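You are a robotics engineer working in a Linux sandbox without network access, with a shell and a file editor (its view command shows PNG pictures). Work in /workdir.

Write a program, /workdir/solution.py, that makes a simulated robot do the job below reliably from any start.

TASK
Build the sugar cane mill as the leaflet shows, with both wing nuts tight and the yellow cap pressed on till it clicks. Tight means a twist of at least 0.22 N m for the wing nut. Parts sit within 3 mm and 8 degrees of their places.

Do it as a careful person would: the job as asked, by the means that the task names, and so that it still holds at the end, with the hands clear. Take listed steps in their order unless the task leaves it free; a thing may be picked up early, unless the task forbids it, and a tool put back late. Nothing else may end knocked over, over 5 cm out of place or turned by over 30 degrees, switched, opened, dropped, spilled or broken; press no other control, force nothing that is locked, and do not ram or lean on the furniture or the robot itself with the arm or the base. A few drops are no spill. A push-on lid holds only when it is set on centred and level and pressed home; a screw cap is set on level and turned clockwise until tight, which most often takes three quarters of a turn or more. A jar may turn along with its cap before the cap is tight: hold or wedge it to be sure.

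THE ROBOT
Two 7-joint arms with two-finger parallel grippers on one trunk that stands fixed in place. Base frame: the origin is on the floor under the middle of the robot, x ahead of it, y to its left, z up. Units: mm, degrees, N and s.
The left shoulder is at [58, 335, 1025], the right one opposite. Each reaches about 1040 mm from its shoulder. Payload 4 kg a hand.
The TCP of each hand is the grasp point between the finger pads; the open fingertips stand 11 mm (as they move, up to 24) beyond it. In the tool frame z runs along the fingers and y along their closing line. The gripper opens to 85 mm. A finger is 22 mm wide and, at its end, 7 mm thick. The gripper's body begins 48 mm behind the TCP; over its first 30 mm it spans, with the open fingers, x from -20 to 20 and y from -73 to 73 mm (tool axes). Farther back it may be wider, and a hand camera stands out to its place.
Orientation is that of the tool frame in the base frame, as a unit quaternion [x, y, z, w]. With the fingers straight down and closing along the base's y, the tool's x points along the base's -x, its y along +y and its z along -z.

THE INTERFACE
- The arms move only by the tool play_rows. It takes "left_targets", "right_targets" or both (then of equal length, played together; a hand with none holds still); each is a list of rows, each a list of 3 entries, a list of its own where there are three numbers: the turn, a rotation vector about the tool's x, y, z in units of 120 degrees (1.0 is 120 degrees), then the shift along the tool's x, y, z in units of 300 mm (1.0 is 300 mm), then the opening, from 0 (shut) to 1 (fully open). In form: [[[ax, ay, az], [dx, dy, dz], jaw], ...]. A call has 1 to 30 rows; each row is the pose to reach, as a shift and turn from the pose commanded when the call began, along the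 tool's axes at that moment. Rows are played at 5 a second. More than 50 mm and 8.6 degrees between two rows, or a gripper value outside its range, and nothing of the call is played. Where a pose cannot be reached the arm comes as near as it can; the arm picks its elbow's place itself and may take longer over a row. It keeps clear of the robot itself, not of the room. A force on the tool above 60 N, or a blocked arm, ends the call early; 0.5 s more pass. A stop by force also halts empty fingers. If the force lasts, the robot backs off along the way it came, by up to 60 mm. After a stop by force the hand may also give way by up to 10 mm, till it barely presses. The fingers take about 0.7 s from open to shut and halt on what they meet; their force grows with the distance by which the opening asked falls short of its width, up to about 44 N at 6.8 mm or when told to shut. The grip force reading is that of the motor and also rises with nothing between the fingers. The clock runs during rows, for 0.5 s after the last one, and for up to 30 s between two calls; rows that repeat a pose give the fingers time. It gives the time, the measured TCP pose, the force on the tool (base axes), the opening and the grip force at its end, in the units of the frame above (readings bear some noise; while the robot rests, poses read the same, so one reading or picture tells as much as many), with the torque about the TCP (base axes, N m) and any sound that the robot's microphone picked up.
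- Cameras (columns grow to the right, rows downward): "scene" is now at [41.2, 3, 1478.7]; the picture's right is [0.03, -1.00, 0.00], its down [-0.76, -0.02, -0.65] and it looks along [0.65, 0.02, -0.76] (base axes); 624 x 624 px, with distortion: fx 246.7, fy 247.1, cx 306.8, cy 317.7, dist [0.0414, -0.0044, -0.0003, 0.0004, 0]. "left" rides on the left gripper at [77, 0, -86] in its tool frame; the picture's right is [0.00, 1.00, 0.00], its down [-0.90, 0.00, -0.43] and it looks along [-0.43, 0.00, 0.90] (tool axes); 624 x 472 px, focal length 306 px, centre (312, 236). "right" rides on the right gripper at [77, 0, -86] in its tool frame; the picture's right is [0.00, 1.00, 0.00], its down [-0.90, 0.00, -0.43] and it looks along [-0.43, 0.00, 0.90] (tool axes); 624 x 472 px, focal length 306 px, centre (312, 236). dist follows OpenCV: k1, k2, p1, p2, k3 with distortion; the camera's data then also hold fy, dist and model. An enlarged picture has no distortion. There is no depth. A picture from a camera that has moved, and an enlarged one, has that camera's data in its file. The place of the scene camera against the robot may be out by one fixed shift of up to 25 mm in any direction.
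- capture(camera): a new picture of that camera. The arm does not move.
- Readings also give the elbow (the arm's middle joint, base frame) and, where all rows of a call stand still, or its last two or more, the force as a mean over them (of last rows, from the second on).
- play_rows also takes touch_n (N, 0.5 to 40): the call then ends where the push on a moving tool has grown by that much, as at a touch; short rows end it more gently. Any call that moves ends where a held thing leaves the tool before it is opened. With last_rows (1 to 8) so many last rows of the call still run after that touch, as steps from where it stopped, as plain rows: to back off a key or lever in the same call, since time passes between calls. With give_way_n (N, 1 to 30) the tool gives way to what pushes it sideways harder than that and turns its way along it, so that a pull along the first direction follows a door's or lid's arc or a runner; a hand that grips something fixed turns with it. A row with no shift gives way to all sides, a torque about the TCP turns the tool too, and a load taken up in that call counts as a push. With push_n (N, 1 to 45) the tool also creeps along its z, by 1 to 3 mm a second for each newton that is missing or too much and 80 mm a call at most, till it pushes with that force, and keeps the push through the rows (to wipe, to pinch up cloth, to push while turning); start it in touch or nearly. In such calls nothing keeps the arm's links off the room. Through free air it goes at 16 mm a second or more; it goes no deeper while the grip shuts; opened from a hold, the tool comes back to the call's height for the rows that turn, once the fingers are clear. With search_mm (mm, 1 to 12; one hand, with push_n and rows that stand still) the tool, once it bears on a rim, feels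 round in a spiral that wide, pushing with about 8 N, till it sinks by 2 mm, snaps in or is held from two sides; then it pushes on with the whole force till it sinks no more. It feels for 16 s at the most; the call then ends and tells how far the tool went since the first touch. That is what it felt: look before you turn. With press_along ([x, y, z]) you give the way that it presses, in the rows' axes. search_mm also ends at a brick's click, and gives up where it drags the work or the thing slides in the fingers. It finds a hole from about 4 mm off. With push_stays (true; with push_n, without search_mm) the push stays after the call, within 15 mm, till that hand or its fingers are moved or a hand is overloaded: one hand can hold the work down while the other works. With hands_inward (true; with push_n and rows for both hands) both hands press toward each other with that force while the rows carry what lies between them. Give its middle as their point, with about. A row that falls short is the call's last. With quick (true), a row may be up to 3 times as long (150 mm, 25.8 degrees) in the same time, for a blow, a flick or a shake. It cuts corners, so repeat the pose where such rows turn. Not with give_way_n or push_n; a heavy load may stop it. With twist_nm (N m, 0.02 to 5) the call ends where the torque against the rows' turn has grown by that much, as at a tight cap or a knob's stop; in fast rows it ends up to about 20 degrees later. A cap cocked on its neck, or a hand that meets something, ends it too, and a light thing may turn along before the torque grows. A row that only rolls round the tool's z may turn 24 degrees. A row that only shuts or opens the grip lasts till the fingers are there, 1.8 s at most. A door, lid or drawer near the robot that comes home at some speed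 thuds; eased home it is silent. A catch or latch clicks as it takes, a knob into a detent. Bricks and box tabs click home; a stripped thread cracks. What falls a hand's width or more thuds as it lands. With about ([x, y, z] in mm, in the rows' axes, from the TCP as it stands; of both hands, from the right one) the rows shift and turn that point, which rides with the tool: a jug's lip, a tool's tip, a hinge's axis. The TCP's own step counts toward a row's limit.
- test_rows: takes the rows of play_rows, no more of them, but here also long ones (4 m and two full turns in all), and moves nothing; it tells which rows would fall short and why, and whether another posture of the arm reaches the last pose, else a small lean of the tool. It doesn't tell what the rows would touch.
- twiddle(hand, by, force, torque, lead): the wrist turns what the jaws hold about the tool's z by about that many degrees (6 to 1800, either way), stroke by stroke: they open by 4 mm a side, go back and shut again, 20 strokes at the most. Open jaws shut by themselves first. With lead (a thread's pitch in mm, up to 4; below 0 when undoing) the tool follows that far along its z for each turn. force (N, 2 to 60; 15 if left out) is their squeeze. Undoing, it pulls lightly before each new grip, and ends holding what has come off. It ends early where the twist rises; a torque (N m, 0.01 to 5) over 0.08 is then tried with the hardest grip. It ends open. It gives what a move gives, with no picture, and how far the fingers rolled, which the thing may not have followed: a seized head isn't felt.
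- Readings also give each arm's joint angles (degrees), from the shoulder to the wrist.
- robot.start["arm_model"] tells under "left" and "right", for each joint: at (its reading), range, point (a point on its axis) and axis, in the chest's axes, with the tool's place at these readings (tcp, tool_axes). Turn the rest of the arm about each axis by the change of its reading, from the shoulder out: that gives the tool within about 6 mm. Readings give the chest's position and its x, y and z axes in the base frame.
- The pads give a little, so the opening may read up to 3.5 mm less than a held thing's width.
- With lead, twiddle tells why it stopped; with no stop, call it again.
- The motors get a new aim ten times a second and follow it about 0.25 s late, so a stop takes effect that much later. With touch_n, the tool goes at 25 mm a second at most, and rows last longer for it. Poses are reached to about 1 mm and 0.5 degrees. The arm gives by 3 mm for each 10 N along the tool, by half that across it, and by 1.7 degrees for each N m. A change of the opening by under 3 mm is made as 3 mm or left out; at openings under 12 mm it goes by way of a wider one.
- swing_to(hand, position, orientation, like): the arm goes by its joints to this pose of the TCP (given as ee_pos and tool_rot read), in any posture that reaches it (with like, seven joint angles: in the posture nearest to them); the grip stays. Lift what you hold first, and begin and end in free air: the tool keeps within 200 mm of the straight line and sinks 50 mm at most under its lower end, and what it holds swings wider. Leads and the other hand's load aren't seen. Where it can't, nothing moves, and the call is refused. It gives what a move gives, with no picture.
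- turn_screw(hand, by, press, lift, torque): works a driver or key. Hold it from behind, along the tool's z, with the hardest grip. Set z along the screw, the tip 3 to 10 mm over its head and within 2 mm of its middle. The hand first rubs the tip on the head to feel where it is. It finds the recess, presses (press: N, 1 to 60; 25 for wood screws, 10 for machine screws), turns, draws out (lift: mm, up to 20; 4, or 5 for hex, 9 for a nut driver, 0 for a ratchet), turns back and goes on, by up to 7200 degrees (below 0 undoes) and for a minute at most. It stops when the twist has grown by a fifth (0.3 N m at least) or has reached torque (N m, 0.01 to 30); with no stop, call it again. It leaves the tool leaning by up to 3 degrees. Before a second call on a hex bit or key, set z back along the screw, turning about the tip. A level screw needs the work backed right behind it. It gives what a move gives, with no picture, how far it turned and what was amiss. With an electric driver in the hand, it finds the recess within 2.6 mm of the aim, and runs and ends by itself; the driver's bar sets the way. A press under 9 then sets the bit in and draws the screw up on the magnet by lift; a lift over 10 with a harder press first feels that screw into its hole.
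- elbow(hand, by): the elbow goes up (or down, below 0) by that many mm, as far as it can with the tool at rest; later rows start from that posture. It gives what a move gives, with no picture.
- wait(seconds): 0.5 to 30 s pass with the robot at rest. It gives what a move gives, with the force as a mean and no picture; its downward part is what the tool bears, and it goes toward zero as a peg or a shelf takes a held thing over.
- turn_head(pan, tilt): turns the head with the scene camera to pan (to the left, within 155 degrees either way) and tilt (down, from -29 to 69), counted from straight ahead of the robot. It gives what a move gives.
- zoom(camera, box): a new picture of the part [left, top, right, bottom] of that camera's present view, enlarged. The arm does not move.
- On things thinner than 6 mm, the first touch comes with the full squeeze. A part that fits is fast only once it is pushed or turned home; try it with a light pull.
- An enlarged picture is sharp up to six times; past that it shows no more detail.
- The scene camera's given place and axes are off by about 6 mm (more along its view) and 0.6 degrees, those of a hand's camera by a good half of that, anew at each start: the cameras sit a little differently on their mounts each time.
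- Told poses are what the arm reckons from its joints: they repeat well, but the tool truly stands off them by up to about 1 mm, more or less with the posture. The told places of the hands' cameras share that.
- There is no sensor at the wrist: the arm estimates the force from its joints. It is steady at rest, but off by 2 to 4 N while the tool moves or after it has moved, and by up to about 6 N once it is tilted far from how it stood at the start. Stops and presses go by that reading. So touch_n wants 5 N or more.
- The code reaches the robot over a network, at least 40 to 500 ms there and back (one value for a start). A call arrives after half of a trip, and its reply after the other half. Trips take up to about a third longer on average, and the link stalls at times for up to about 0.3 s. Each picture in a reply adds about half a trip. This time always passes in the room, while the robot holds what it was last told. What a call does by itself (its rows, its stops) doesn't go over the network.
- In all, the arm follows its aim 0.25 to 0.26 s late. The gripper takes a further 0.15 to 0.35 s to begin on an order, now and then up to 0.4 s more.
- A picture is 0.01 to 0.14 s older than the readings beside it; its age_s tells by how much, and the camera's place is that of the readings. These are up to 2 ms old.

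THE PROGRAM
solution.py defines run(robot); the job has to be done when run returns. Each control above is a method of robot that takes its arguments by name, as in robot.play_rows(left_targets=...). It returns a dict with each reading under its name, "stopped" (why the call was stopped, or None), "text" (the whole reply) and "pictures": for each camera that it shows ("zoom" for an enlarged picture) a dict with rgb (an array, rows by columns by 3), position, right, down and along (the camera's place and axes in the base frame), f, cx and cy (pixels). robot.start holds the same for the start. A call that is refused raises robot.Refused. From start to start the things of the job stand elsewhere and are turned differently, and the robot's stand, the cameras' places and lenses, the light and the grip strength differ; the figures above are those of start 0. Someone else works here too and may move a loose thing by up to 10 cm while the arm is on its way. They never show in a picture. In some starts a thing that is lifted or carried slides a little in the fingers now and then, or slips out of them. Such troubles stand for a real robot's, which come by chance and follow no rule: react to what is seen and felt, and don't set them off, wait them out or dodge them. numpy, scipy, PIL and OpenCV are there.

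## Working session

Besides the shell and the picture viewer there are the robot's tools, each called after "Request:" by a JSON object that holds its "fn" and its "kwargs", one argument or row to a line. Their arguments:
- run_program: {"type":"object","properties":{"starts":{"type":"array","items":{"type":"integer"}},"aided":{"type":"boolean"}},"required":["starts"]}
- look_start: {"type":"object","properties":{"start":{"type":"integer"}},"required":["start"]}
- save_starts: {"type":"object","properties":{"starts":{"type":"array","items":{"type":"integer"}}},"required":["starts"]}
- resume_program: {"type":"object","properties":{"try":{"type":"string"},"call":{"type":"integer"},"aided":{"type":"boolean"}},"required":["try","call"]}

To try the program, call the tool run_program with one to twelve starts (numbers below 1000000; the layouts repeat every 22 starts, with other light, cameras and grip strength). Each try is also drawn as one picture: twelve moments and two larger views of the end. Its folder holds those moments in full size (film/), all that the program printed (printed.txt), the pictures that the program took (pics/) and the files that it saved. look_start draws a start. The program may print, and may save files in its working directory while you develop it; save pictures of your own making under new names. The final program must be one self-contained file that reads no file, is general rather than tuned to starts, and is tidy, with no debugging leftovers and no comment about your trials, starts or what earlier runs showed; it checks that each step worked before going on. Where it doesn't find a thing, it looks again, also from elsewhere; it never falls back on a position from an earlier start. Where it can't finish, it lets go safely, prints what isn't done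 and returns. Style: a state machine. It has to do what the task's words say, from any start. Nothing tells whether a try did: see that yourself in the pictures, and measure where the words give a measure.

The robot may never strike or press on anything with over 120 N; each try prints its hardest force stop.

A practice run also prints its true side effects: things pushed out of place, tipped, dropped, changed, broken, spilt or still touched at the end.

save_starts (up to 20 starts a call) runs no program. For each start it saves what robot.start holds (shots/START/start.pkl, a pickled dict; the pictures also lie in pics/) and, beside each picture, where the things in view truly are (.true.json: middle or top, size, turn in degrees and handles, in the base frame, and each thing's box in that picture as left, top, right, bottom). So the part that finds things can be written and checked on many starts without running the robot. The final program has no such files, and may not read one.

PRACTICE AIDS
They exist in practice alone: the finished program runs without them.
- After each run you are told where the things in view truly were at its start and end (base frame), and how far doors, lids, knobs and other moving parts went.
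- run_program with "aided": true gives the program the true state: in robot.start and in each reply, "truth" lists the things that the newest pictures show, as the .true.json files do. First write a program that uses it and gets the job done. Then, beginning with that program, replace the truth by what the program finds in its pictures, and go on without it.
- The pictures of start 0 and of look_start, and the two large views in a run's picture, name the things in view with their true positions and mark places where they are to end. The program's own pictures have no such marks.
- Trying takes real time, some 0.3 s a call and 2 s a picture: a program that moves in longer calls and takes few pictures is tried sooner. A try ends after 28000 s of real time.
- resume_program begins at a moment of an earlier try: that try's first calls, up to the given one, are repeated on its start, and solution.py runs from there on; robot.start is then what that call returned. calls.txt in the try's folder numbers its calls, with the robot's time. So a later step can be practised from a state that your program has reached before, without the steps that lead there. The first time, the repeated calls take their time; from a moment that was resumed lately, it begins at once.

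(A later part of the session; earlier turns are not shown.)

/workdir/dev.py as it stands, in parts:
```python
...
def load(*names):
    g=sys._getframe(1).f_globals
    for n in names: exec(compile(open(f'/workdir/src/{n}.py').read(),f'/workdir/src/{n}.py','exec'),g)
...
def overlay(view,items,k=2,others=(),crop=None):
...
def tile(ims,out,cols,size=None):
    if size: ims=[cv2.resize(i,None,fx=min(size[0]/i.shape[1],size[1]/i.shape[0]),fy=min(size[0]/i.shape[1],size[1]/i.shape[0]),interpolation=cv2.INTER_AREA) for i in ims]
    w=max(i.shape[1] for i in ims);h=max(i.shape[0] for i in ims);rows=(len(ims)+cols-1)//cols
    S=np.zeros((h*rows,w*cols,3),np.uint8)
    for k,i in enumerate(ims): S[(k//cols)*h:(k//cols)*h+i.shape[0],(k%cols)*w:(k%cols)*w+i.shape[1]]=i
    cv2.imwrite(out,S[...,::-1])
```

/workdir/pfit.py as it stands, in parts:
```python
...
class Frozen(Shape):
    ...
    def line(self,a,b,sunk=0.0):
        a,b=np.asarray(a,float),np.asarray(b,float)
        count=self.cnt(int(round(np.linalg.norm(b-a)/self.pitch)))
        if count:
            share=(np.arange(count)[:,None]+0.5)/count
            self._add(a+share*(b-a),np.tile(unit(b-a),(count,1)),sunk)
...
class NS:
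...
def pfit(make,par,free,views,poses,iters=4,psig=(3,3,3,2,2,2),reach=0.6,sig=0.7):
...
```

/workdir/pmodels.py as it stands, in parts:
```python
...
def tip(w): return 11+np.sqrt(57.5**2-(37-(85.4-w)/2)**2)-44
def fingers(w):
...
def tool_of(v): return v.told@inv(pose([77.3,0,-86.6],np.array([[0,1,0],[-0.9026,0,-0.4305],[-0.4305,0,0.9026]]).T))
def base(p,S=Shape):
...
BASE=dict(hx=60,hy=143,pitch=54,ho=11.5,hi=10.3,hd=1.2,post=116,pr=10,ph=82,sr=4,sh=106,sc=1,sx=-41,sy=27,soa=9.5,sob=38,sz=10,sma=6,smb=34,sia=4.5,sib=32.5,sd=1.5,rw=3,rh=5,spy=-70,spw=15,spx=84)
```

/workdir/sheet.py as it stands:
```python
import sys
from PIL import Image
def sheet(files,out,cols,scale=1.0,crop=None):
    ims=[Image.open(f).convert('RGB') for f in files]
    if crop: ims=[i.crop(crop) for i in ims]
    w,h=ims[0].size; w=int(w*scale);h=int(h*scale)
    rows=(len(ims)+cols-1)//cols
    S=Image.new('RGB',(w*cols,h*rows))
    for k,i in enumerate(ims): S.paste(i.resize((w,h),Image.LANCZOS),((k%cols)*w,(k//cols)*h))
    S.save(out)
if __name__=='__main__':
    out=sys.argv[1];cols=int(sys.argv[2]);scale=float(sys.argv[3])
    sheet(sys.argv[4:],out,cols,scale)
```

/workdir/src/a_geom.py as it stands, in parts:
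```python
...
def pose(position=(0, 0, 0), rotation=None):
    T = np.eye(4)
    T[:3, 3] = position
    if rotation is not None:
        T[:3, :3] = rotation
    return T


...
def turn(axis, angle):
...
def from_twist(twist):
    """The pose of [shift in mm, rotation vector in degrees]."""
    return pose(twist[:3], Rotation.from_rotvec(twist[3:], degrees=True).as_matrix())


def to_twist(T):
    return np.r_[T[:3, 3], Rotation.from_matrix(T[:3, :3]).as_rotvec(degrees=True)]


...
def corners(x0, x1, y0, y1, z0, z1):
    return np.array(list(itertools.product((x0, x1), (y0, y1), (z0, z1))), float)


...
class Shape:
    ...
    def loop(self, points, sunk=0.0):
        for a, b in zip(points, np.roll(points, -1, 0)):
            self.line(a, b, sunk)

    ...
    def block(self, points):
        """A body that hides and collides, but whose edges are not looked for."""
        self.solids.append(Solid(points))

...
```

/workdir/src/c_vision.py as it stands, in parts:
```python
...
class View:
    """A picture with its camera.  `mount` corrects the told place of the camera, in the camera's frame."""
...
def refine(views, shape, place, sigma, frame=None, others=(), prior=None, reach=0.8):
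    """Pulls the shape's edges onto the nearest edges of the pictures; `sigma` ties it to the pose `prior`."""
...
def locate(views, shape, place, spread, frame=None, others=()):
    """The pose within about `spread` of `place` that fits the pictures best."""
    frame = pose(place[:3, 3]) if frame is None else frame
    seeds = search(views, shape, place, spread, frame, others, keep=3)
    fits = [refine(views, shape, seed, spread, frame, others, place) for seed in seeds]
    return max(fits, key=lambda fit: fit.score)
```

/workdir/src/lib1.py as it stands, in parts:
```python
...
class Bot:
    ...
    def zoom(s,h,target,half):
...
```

View /workdir/start0/pics/000_scene.png

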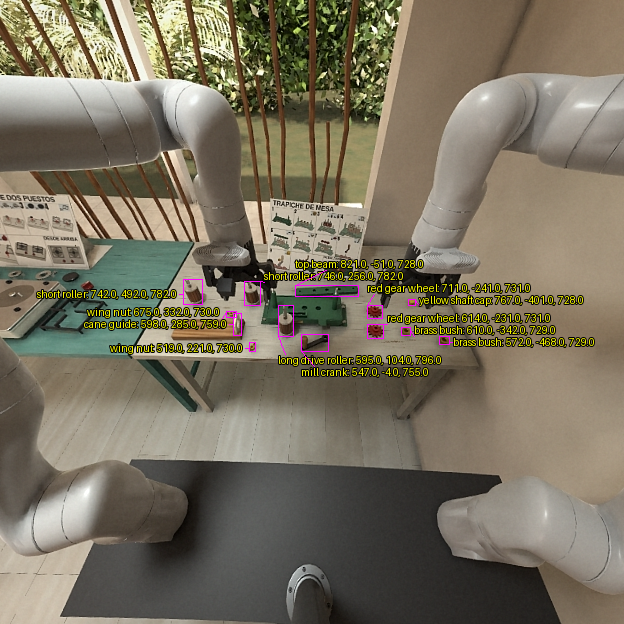

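View /workdir/v/s.png

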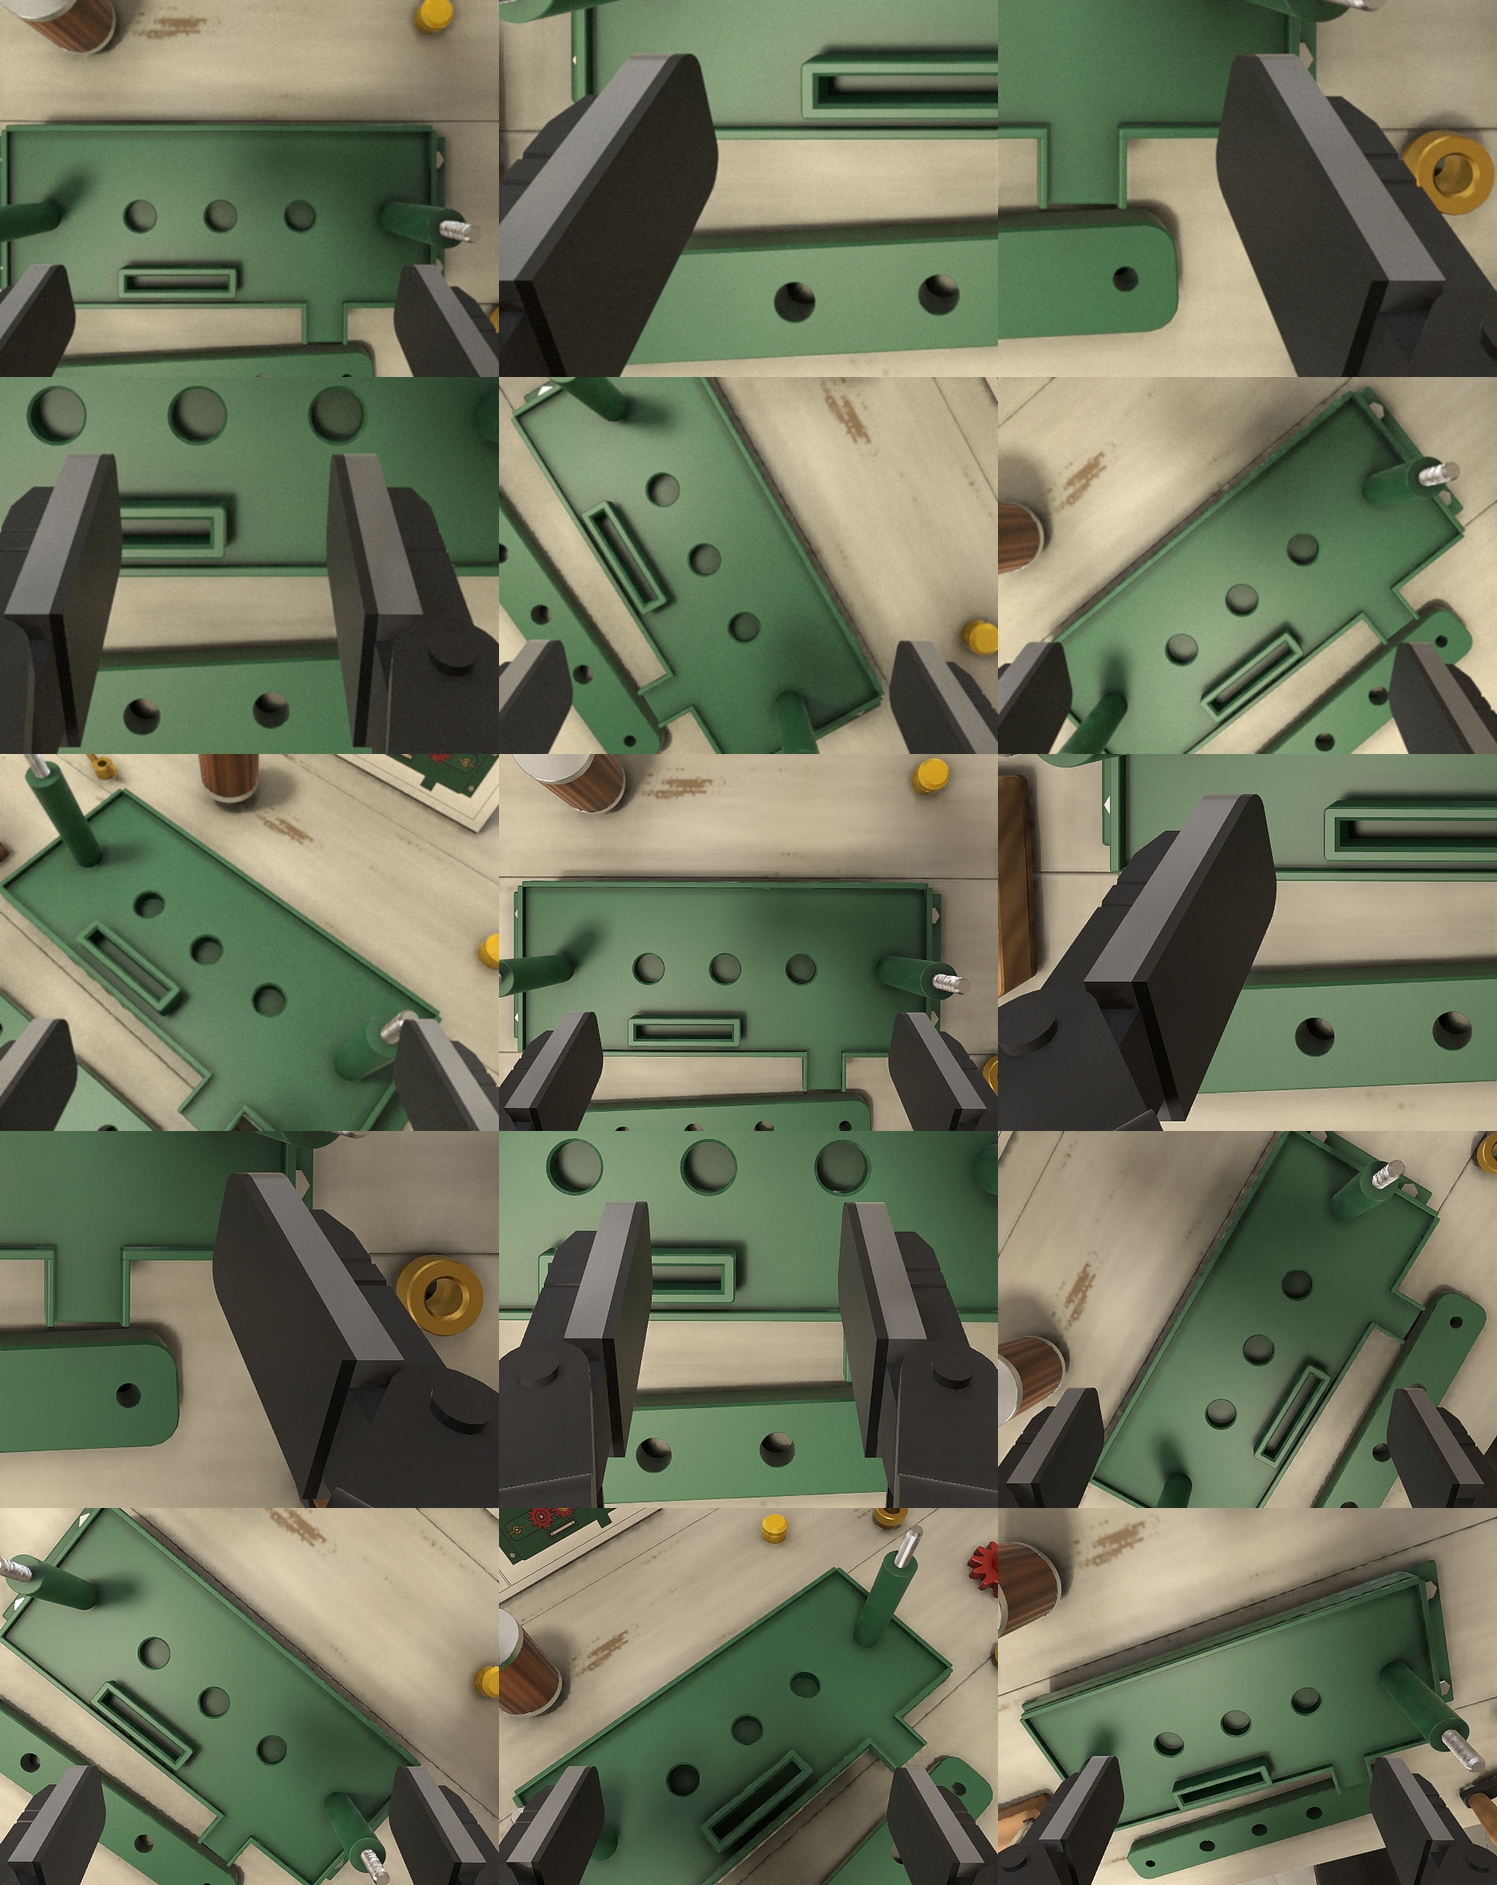

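```bash
cd /workdir; cat > m4.py <<'EOF'
from pmodels import *
par={**BASE,'hx':60.2,'ph':81,'sx':-41,'soa':9.7,'sob':38.15,'sma':6.1,'smb':34.15,'sia':4.5,'sib':32.6,'sd':1.5,'rh':5.3}
sh=base(NS(par))
out={}
for st in (1,2,3,4):
    d=f'runs/006_start{st}'
    fs=sorted(glob.glob(d+'/pics/*zoom.png'))
    L=[x for x in pickle.load(open(d+'/log.pkl','rb')) if x[0]=='zoom']
    for h in('right','left'):
        vb=[];vf=[]
        for f,l in zip(fs,L):
            if l[1]['camera']!=h: continue
            v=View(pic(f));w=l[3][h+'_grip_width'];v.w=w
            if l[1]['box'][0] in(110,334,212) and isinstance(l[1]['box'][0],int): vf.append(v)
            else: v.blockers=[(fingers(85.3),tool_of(v))];vb.append(v)
        # init from green
        v=vb[0]
        best=None
        for x0 in(630,660,690):
          for y0 in(-40,0,40,80):
            f=locate([v],sh,pose((x0,y0,760)),[20,25,6,0.3,0.3,2])
            if best is None or f.score>best.score: best=f
        fits=[locate([v],sh,best.pose,[12,12,8,0.6,0.6,1.5]) for v in vb]
        fits=[refine([v],sh,f.pose,np.array([3,3,3,1,1,1.]),reach=0.5) for v,f in zip(vb,fits)]
        rel=[inv(v.pose)@f.pose for v,f in zip(vb,fits)]
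        def res(x):
            X=from_twist(x[:6]);B=pose(x[6:9])@turn('z',x[9])
            r=[to_twist(inv(B)@v.told@X@m)*[1,1,1,2,2,6] for v,m in zip(vb,rel)]
            return np.r_[np.concatenate(r)/0.3,x[:3]/4,x[3:6]/0.4,(x[8]-760.5)/0.7]
        o=least_squares(res,np.r_[np.zeros(6),best.pose[:3,3],0],loss='soft_l1')
        print(st,h,np.array([f.score for f in fits]),o.x,np.abs(o.fun[:6*len(vb)]).max()*0.3,flush=True)
        out[st,h]=(o.x,[(f,v.w) for f,v in zip([f for f,l in zip(fs,L) if l[1]['camera']==h and isinstance(l[1]['box'][0],int) and l[1]['box'][0] in(110,334,212)],vf)])
pickle.dump(out,open('v/ba.pkl','wb'))
EOF
time python3 m4.py
```

```text
1 right [0.65 0.63 0.65 0.66] [  4.21   0.15   7.88  -0.06   0.18  -0.14 640.84  39.02 760.49  -0.09] 0.34924035061592523
1 left [0.78 0.76 0.76 0.77 0.78] [ -0.35  -0.12  -6.57  -0.15   0.27  -0.66 640.58  40.06 759.54   0.49] 0.8290904813544314
2 right [0.78 0.77 0.75 0.81] [ -3.05   3.2   -0.86   0.29  -0.05  -0.09 640.23  39.34 760.41  -0.09] 0.33135931774594757
2 left [0.69 0.66 0.67 0.69 0.68] [ -3.53  -0.14   6.78   0.07  -0.02  -0.54 639.74  39.31 759.67   0.62] 0.903630974466509
3 right [0.77 0.74 0.75 0.81] [ -0.09  -0.43   3.71  -0.16  -0.12   0.55 640.16 -10.39 760.74  -0.27] 0.366748314842553
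3 left [0.7  0.67 0.67 0.71 0.7 ] [ -1.73   1.36   4.21   0.09   0.39   0.22 640.07 -11.61 759.75  -0.13] 1.0126590286730277
4 right [0.7  0.68 0.68 0.77] [  1.76   0.38   4.18  -0.05   0.08   0.05 638.42  40.95 760.6    0.16] 0.3336330864480644
4 left [0.71 0.68 0.68 0.71 0.71] [ -2.08   1.87  -5.8    0.23   0.07  -0.72 639.14  39.74 758.69   0.53] 0.8022978777101084
real	0m51.576s
user	0m51.184s
sys	0m0.447s
```

```bash
cd /workdir; cat > m5.py <<'EOF'
from pmodels import *
out=pickle.load(open('v/ba.pkl','rb'))
nom=pose([77.3,0,-86.6],np.array([[0,1,0],[-0.9026,0,-0.4305],[-0.4305,0,0.9026]]).T)
def pads(p,w,S=Shape):
    s=S(0.7);h=w/2+p.dh;t=tip(w)+p.dt
    a=np.radians(np.linspace(0,90,4))
    arc=np.c_[p.a-p.r+p.r*np.cos(a),t-p.r+p.r*np.sin(a)]
    poly=np.r_[[[p.a,t-p.L]],arc,arc[::-1]*[-1,1],[[-p.a,t-p.L]]]
    for g in(1,-1):
        P=lambda y:np.c_[poly[:,0],np.full(len(poly),g*y),poly[:,1]]
        s.loop(P(h));s.loop(P(h+p.th))
        s.line(P(h)[0],P(h+p.th)[0])
        if S is Shape or Frozen.rec: s.block(np.r_[P(h),P(h+p.th)]);s.block(corners(-7.5,7.5,g*(h+1.5),g*(h+25),t-70,t-p.L+1));s.block(corners(-19.5,19.5,g*(h-3),g*(h+25),t-70,t-50))
    return s
if __name__=='__main__':
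    P=dict(a=11,r=4,L=37.5,th=6.5,dh=0,dt=0)
    ims=[]
    for (st,h),(x,fs) in out.items():
        vs=[]
        for f,w in fs:
            v=View(pic(f));v.pose=nom@from_twist(x[:6]);v.w=w;vs.append(v)
        fa=locate(vs[:2],pads(NS(P),vs[0].w),np.eye(4),[3,3,3,.5,.5,.5])
        fb=locate(vs[2:],pads(NS(P),vs[2].w),np.eye(4),[3,3,3,.5,.5,.5])
        print(st,h,vs[0].w,vs[2].w,'%.2f'%fa.score,to_twist(fa.pose),'%.2f'%fb.score,to_twist(fb.pose))
        if st==1: ims+=[overlay(v,[(pads(NS(P),v.w),f.pose)],k=1) for v,f in zip(vs,(fa,fa,fb))]
    tile(ims,'v/s.png',3)
EOF
time python3 m5.py
```

```text
1 right 85.1 34.0 0.84 [0.61 0.57 0.14 0.2  0.08 0.12] 0.84 [ 0.81  0.54 -0.14  0.09 -0.01  0.08]
1 left 85.1 34.4 0.90 [ 0.58  0.12 -0.85  0.21  0.07 -0.39] 0.93 [ 0.45  0.1  -0.74  0.19 -0.08 -0.41]
2 right 85.1 34.0 0.92 [ 0.21  0.22  1.52  0.05 -0.03  0.18] 0.86 [ 0.58  0.2   1.05  0.03 -0.05  0.15]
2 left 85.1 34.0 0.89 [ 0.41 -0.16 -0.95  0.22  0.08 -0.6 ] 0.87 [ 0.54 -0.18 -1.12  0.18 -0.02 -0.6 ]
3 right 85.1 34.0 0.92 [ 0.53 -0.35  1.26 -0.12 -0.04  0.25] 0.93 [ 0.47 -0.36  1.34 -0.13 -0.02  0.26]
3 left 85.1 33.7 0.90 [ 0.46 -1.02  0.36 -0.23  0.02 -0.  ] 0.91 [ 0.57 -1.05  0.18 -0.26 -0.09 -0.01]
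4 right 85.1 33.9 0.93 [ 0.31  0.42 -0.19  0.12  0.09 -0.06] 0.92 [ 0.41  0.42 -0.33  0.1   0.03 -0.04]
4 left 85.1 33.6 0.89 [ 0.42  0.13 -0.24  0.22  0.14 -0.45] 0.91 [ 0.66  0.1  -0.66  0.19 -0.09 -0.44]
real	0m8.114s
user	0m8.054s
sys	0m0.268s
```

View /workdir/v/s.png

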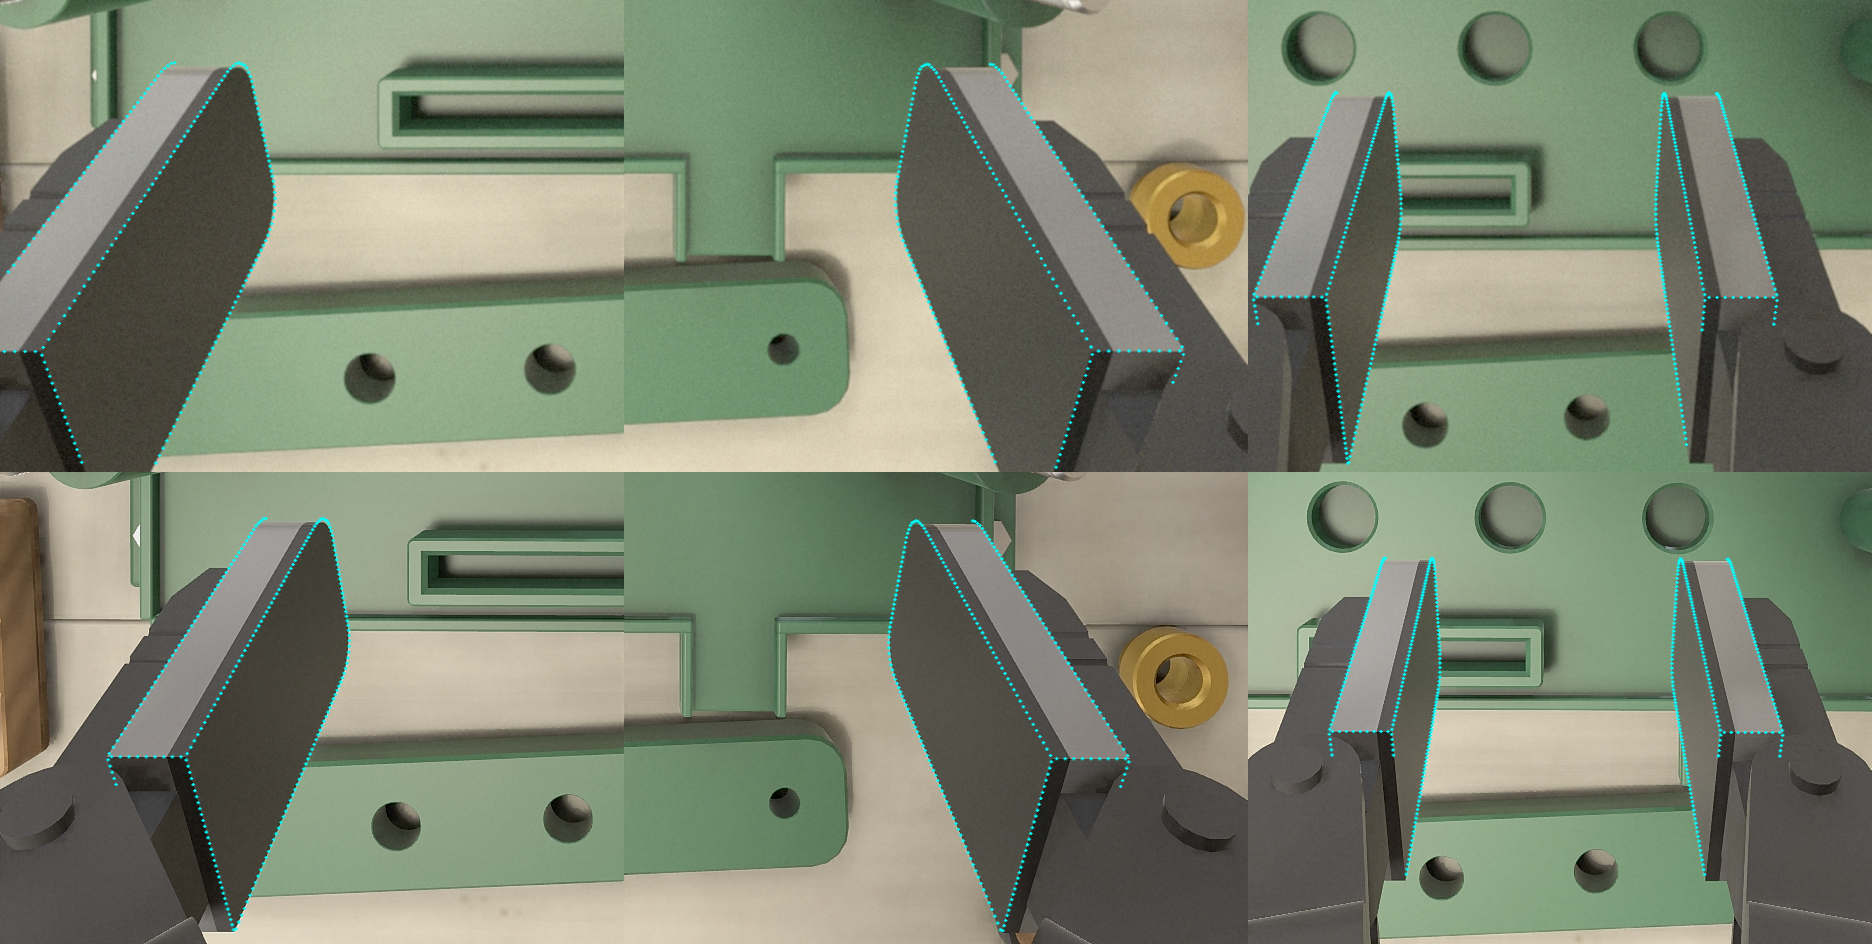

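```bash
cd /workdir; cat > m6.py <<'EOF'
from pmodels import *
out=pickle.load(open('v/ba.pkl','rb'))
nom=pose([77.3,0,-86.6],np.array([[0,1,0],[-0.9026,0,-0.4305],[-0.4305,0,0.9026]]).T)
def pads(p,w,S=Shape):
    s=S(0.7);h=w/2+p.dh;t=tip(w)+p.dt
    a=np.radians(np.linspace(0,90,4))
    arc=np.c_[p.a-p.r+p.r*np.cos(a),t-p.r+p.r*np.sin(a)]
    poly=np.r_[[[p.a,t-p.L]],arc,arc[::-1]*[-1,1],[[-p.a,t-p.L]]]
    for g in(1,-1):
        P=lambda y:np.c_[poly[:,0],np.full(len(poly),g*y),poly[:,1]]
        s.loop(P(h));s.line(*P(h+p.th)[:2]);s.line(*P(h+p.rb)[:2]);s.line(*P(h+p.rb)[[0,-1]])
        s.line(P(h)[0],P(h+p.th)[0]);s.line(P(h)[3],P(h+p.th)[3])
        if S is Shape or Frozen.rec: s.block(np.r_[P(h),P(h+p.th)]);s.block(corners(-7.5,7.5,g*(h+1.5),g*(h+25),t-70,t-p.L+1));s.block(corners(-19.5,19.5,g*(h-3),g*(h+25),t-70,t-50))
    return s
P=dict(a=11,r=4,L=37.5,th=6.5,dh=0,dt=0,rb=1.3)
vs=[];ps=[]
for (st,h),(x,fs) in out.items():
    f,w=fs[2];v=View(pic(f));v.pose=nom@from_twist(x[:6]);vs.append(v);ps.append(locate([v],pads(NS(P),34),np.eye(4),[3,3,3,.5,.5,.5]).pose)
P,ps=pfit(lambda p,S:pads(p,34,S),P,['r','L','th','dh','rb'],vs,ps,reach=0.3)
tile([overlay(v,[(pads(NS(P),34),p)],k=1.5) for v,p in zip(vs[:2],ps)],'v/s.png',2)
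for (st,h),(x,fs) in out.items():
    vs=[]
    for f,w in fs:
        v=View(pic(f));v.pose=nom@from_twist(x[:6]);v.w=w;vs.append(v)
    fa=locate(vs[:2],pads(NS(P),vs[0].w),np.eye(4),[3,3,3,.5,.5,.5])
    fb=locate(vs[2:],pads(NS(P),vs[2].w),np.eye(4),[3,3,3,.5,.5,.5])
    print(st,h,vs[0].w,vs[2].w,'%.2f'%fa.score,to_twist(fa.pose),'%.2f'%fb.score,to_twist(fb.pose))
EOF
time python3 m6.py; d=runs/005_start0/pics; python3 sheet.py v/s2.png 3 1 $d/{009,012,018,019,021,022}_zoom.png
```

```text
r=4.40(0.17), L=37.61(0.10), th=6.66(0.02), dh=0.13(0.03), rb=1.56(0.01)
scores [0.91 0.96 0.91 0.93 0.98 0.96 0.97 0.95]
1 right 85.1 34.0 0.90 [0.29 0.51 0.47 0.1  0.01 0.02] 0.91 [ 0.13  0.5   0.62  0.09 -0.09  0.06]
1 left 85.1 34.4 0.95 [ 0.29  0.12 -0.52  0.19  0.03 -0.4 ] 0.97 [-0.19  0.11  0.16  0.19  0.07 -0.4 ]
2 right 85.1 34.0 0.97 [-0.05  0.23  1.84  0.05 -0.06  0.17] 0.91 [-0.03  0.23  1.83  0.05 -0.14  0.17]
2 left 85.1 34.0 0.94 [ 0.12 -0.14 -0.64  0.22  0.06 -0.6 ] 0.93 [-0.12 -0.15 -0.36  0.22 -0.04 -0.57]
3 right 85.1 34.0 0.96 [ 0.24 -0.36  1.59 -0.14 -0.06  0.24] 0.98 [-0.16 -0.36  2.08 -0.12 -0.09  0.25]
3 left 85.1 33.7 0.95 [ 0.16 -1.03  0.7  -0.26 -0.01 -0.02] 0.96 [-0.09 -1.05  0.94 -0.26 -0.18 -0.02]
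4 right 85.1 33.9 0.98 [ 0.03  0.41  0.13  0.11  0.06 -0.07] 0.97 [-0.23  0.4   0.44  0.09  0.   -0.05]
4 left 85.1 33.6 0.95 [ 0.11  0.13  0.12  0.21  0.09 -0.47] 0.96 [-0.03  0.13  0.22  0.2  -0.14 -0.43]
real	0m11.726s
user	0m11.584s
sys	0m0.364s
```

View /workdir/v/s2.png

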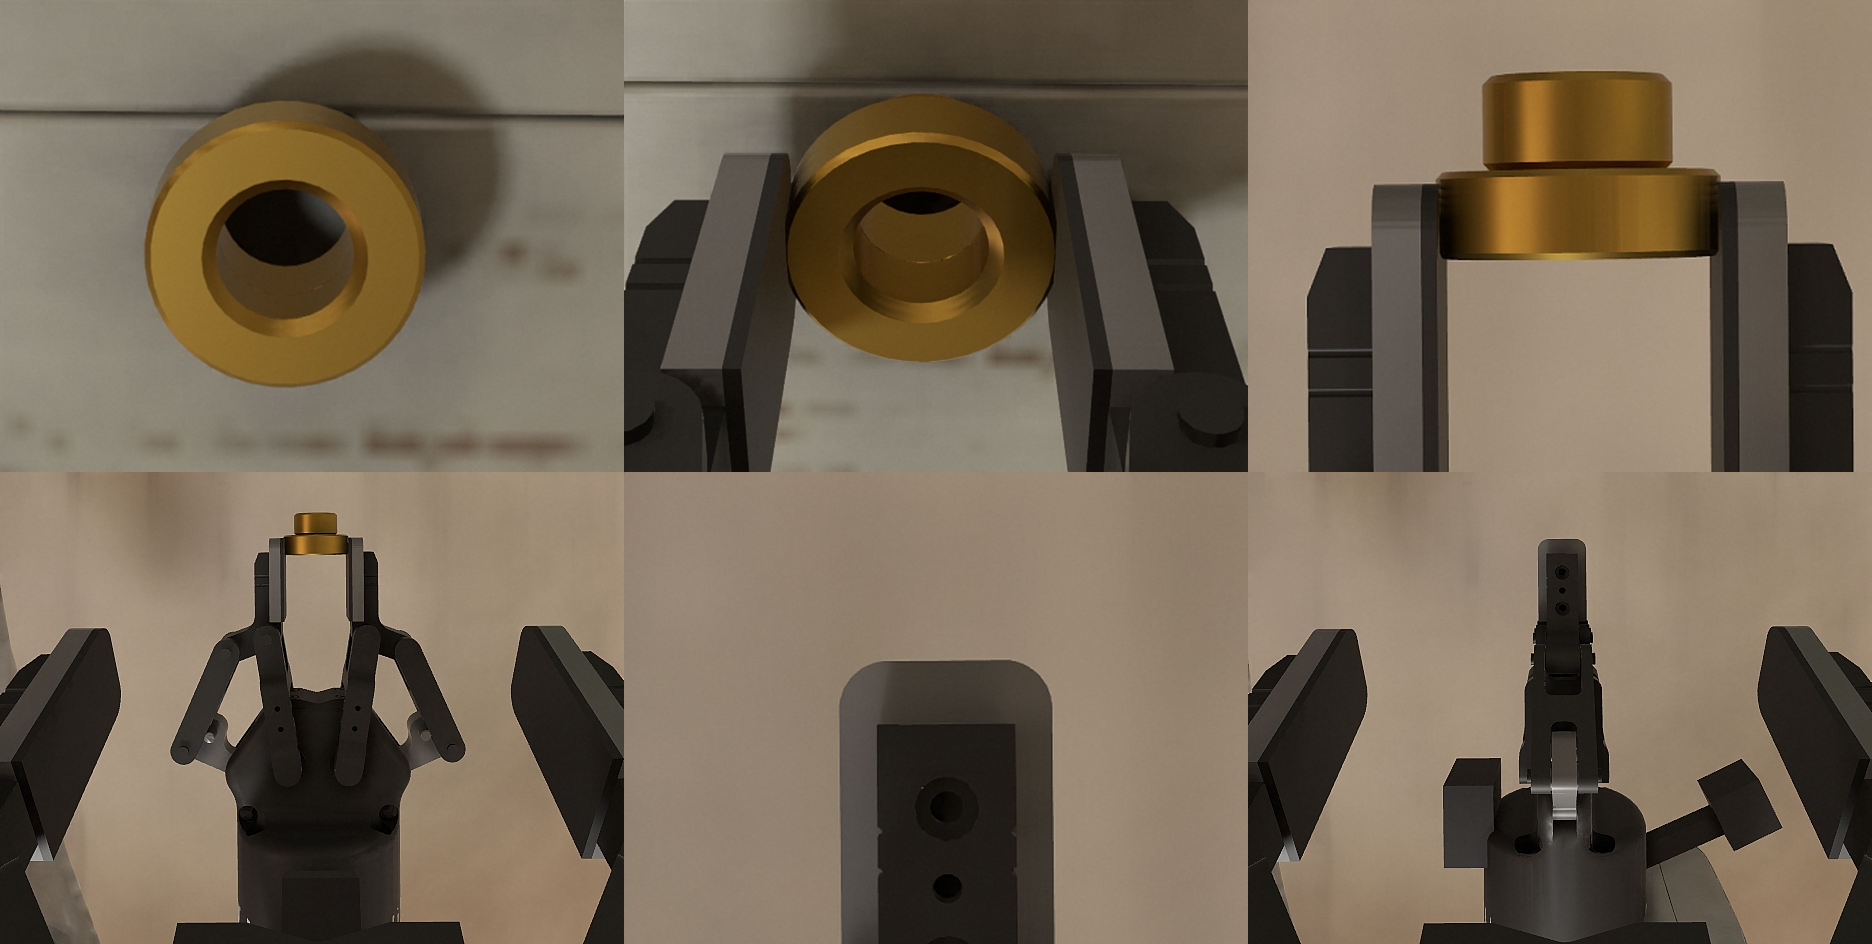

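```bash
cd /workdir; d=runs/005_start0/pics; python3 sheet.py v/s2.png 4 0.75 $d/{042,046,051,052,055,056,060,075,079,084,087,090}_zoom.png;  python3 sheet.py v/s3.png 4 0.75 $d/{104,107,112,114,118,132,135,140,142,146}_zoom.png; python3 sheet.py v/s4.png 4 0.75 $d/{159,163,168,169,170,172,175,189,192,196,197,198,201,204}_zoom.png
```

```text
(no output)
```

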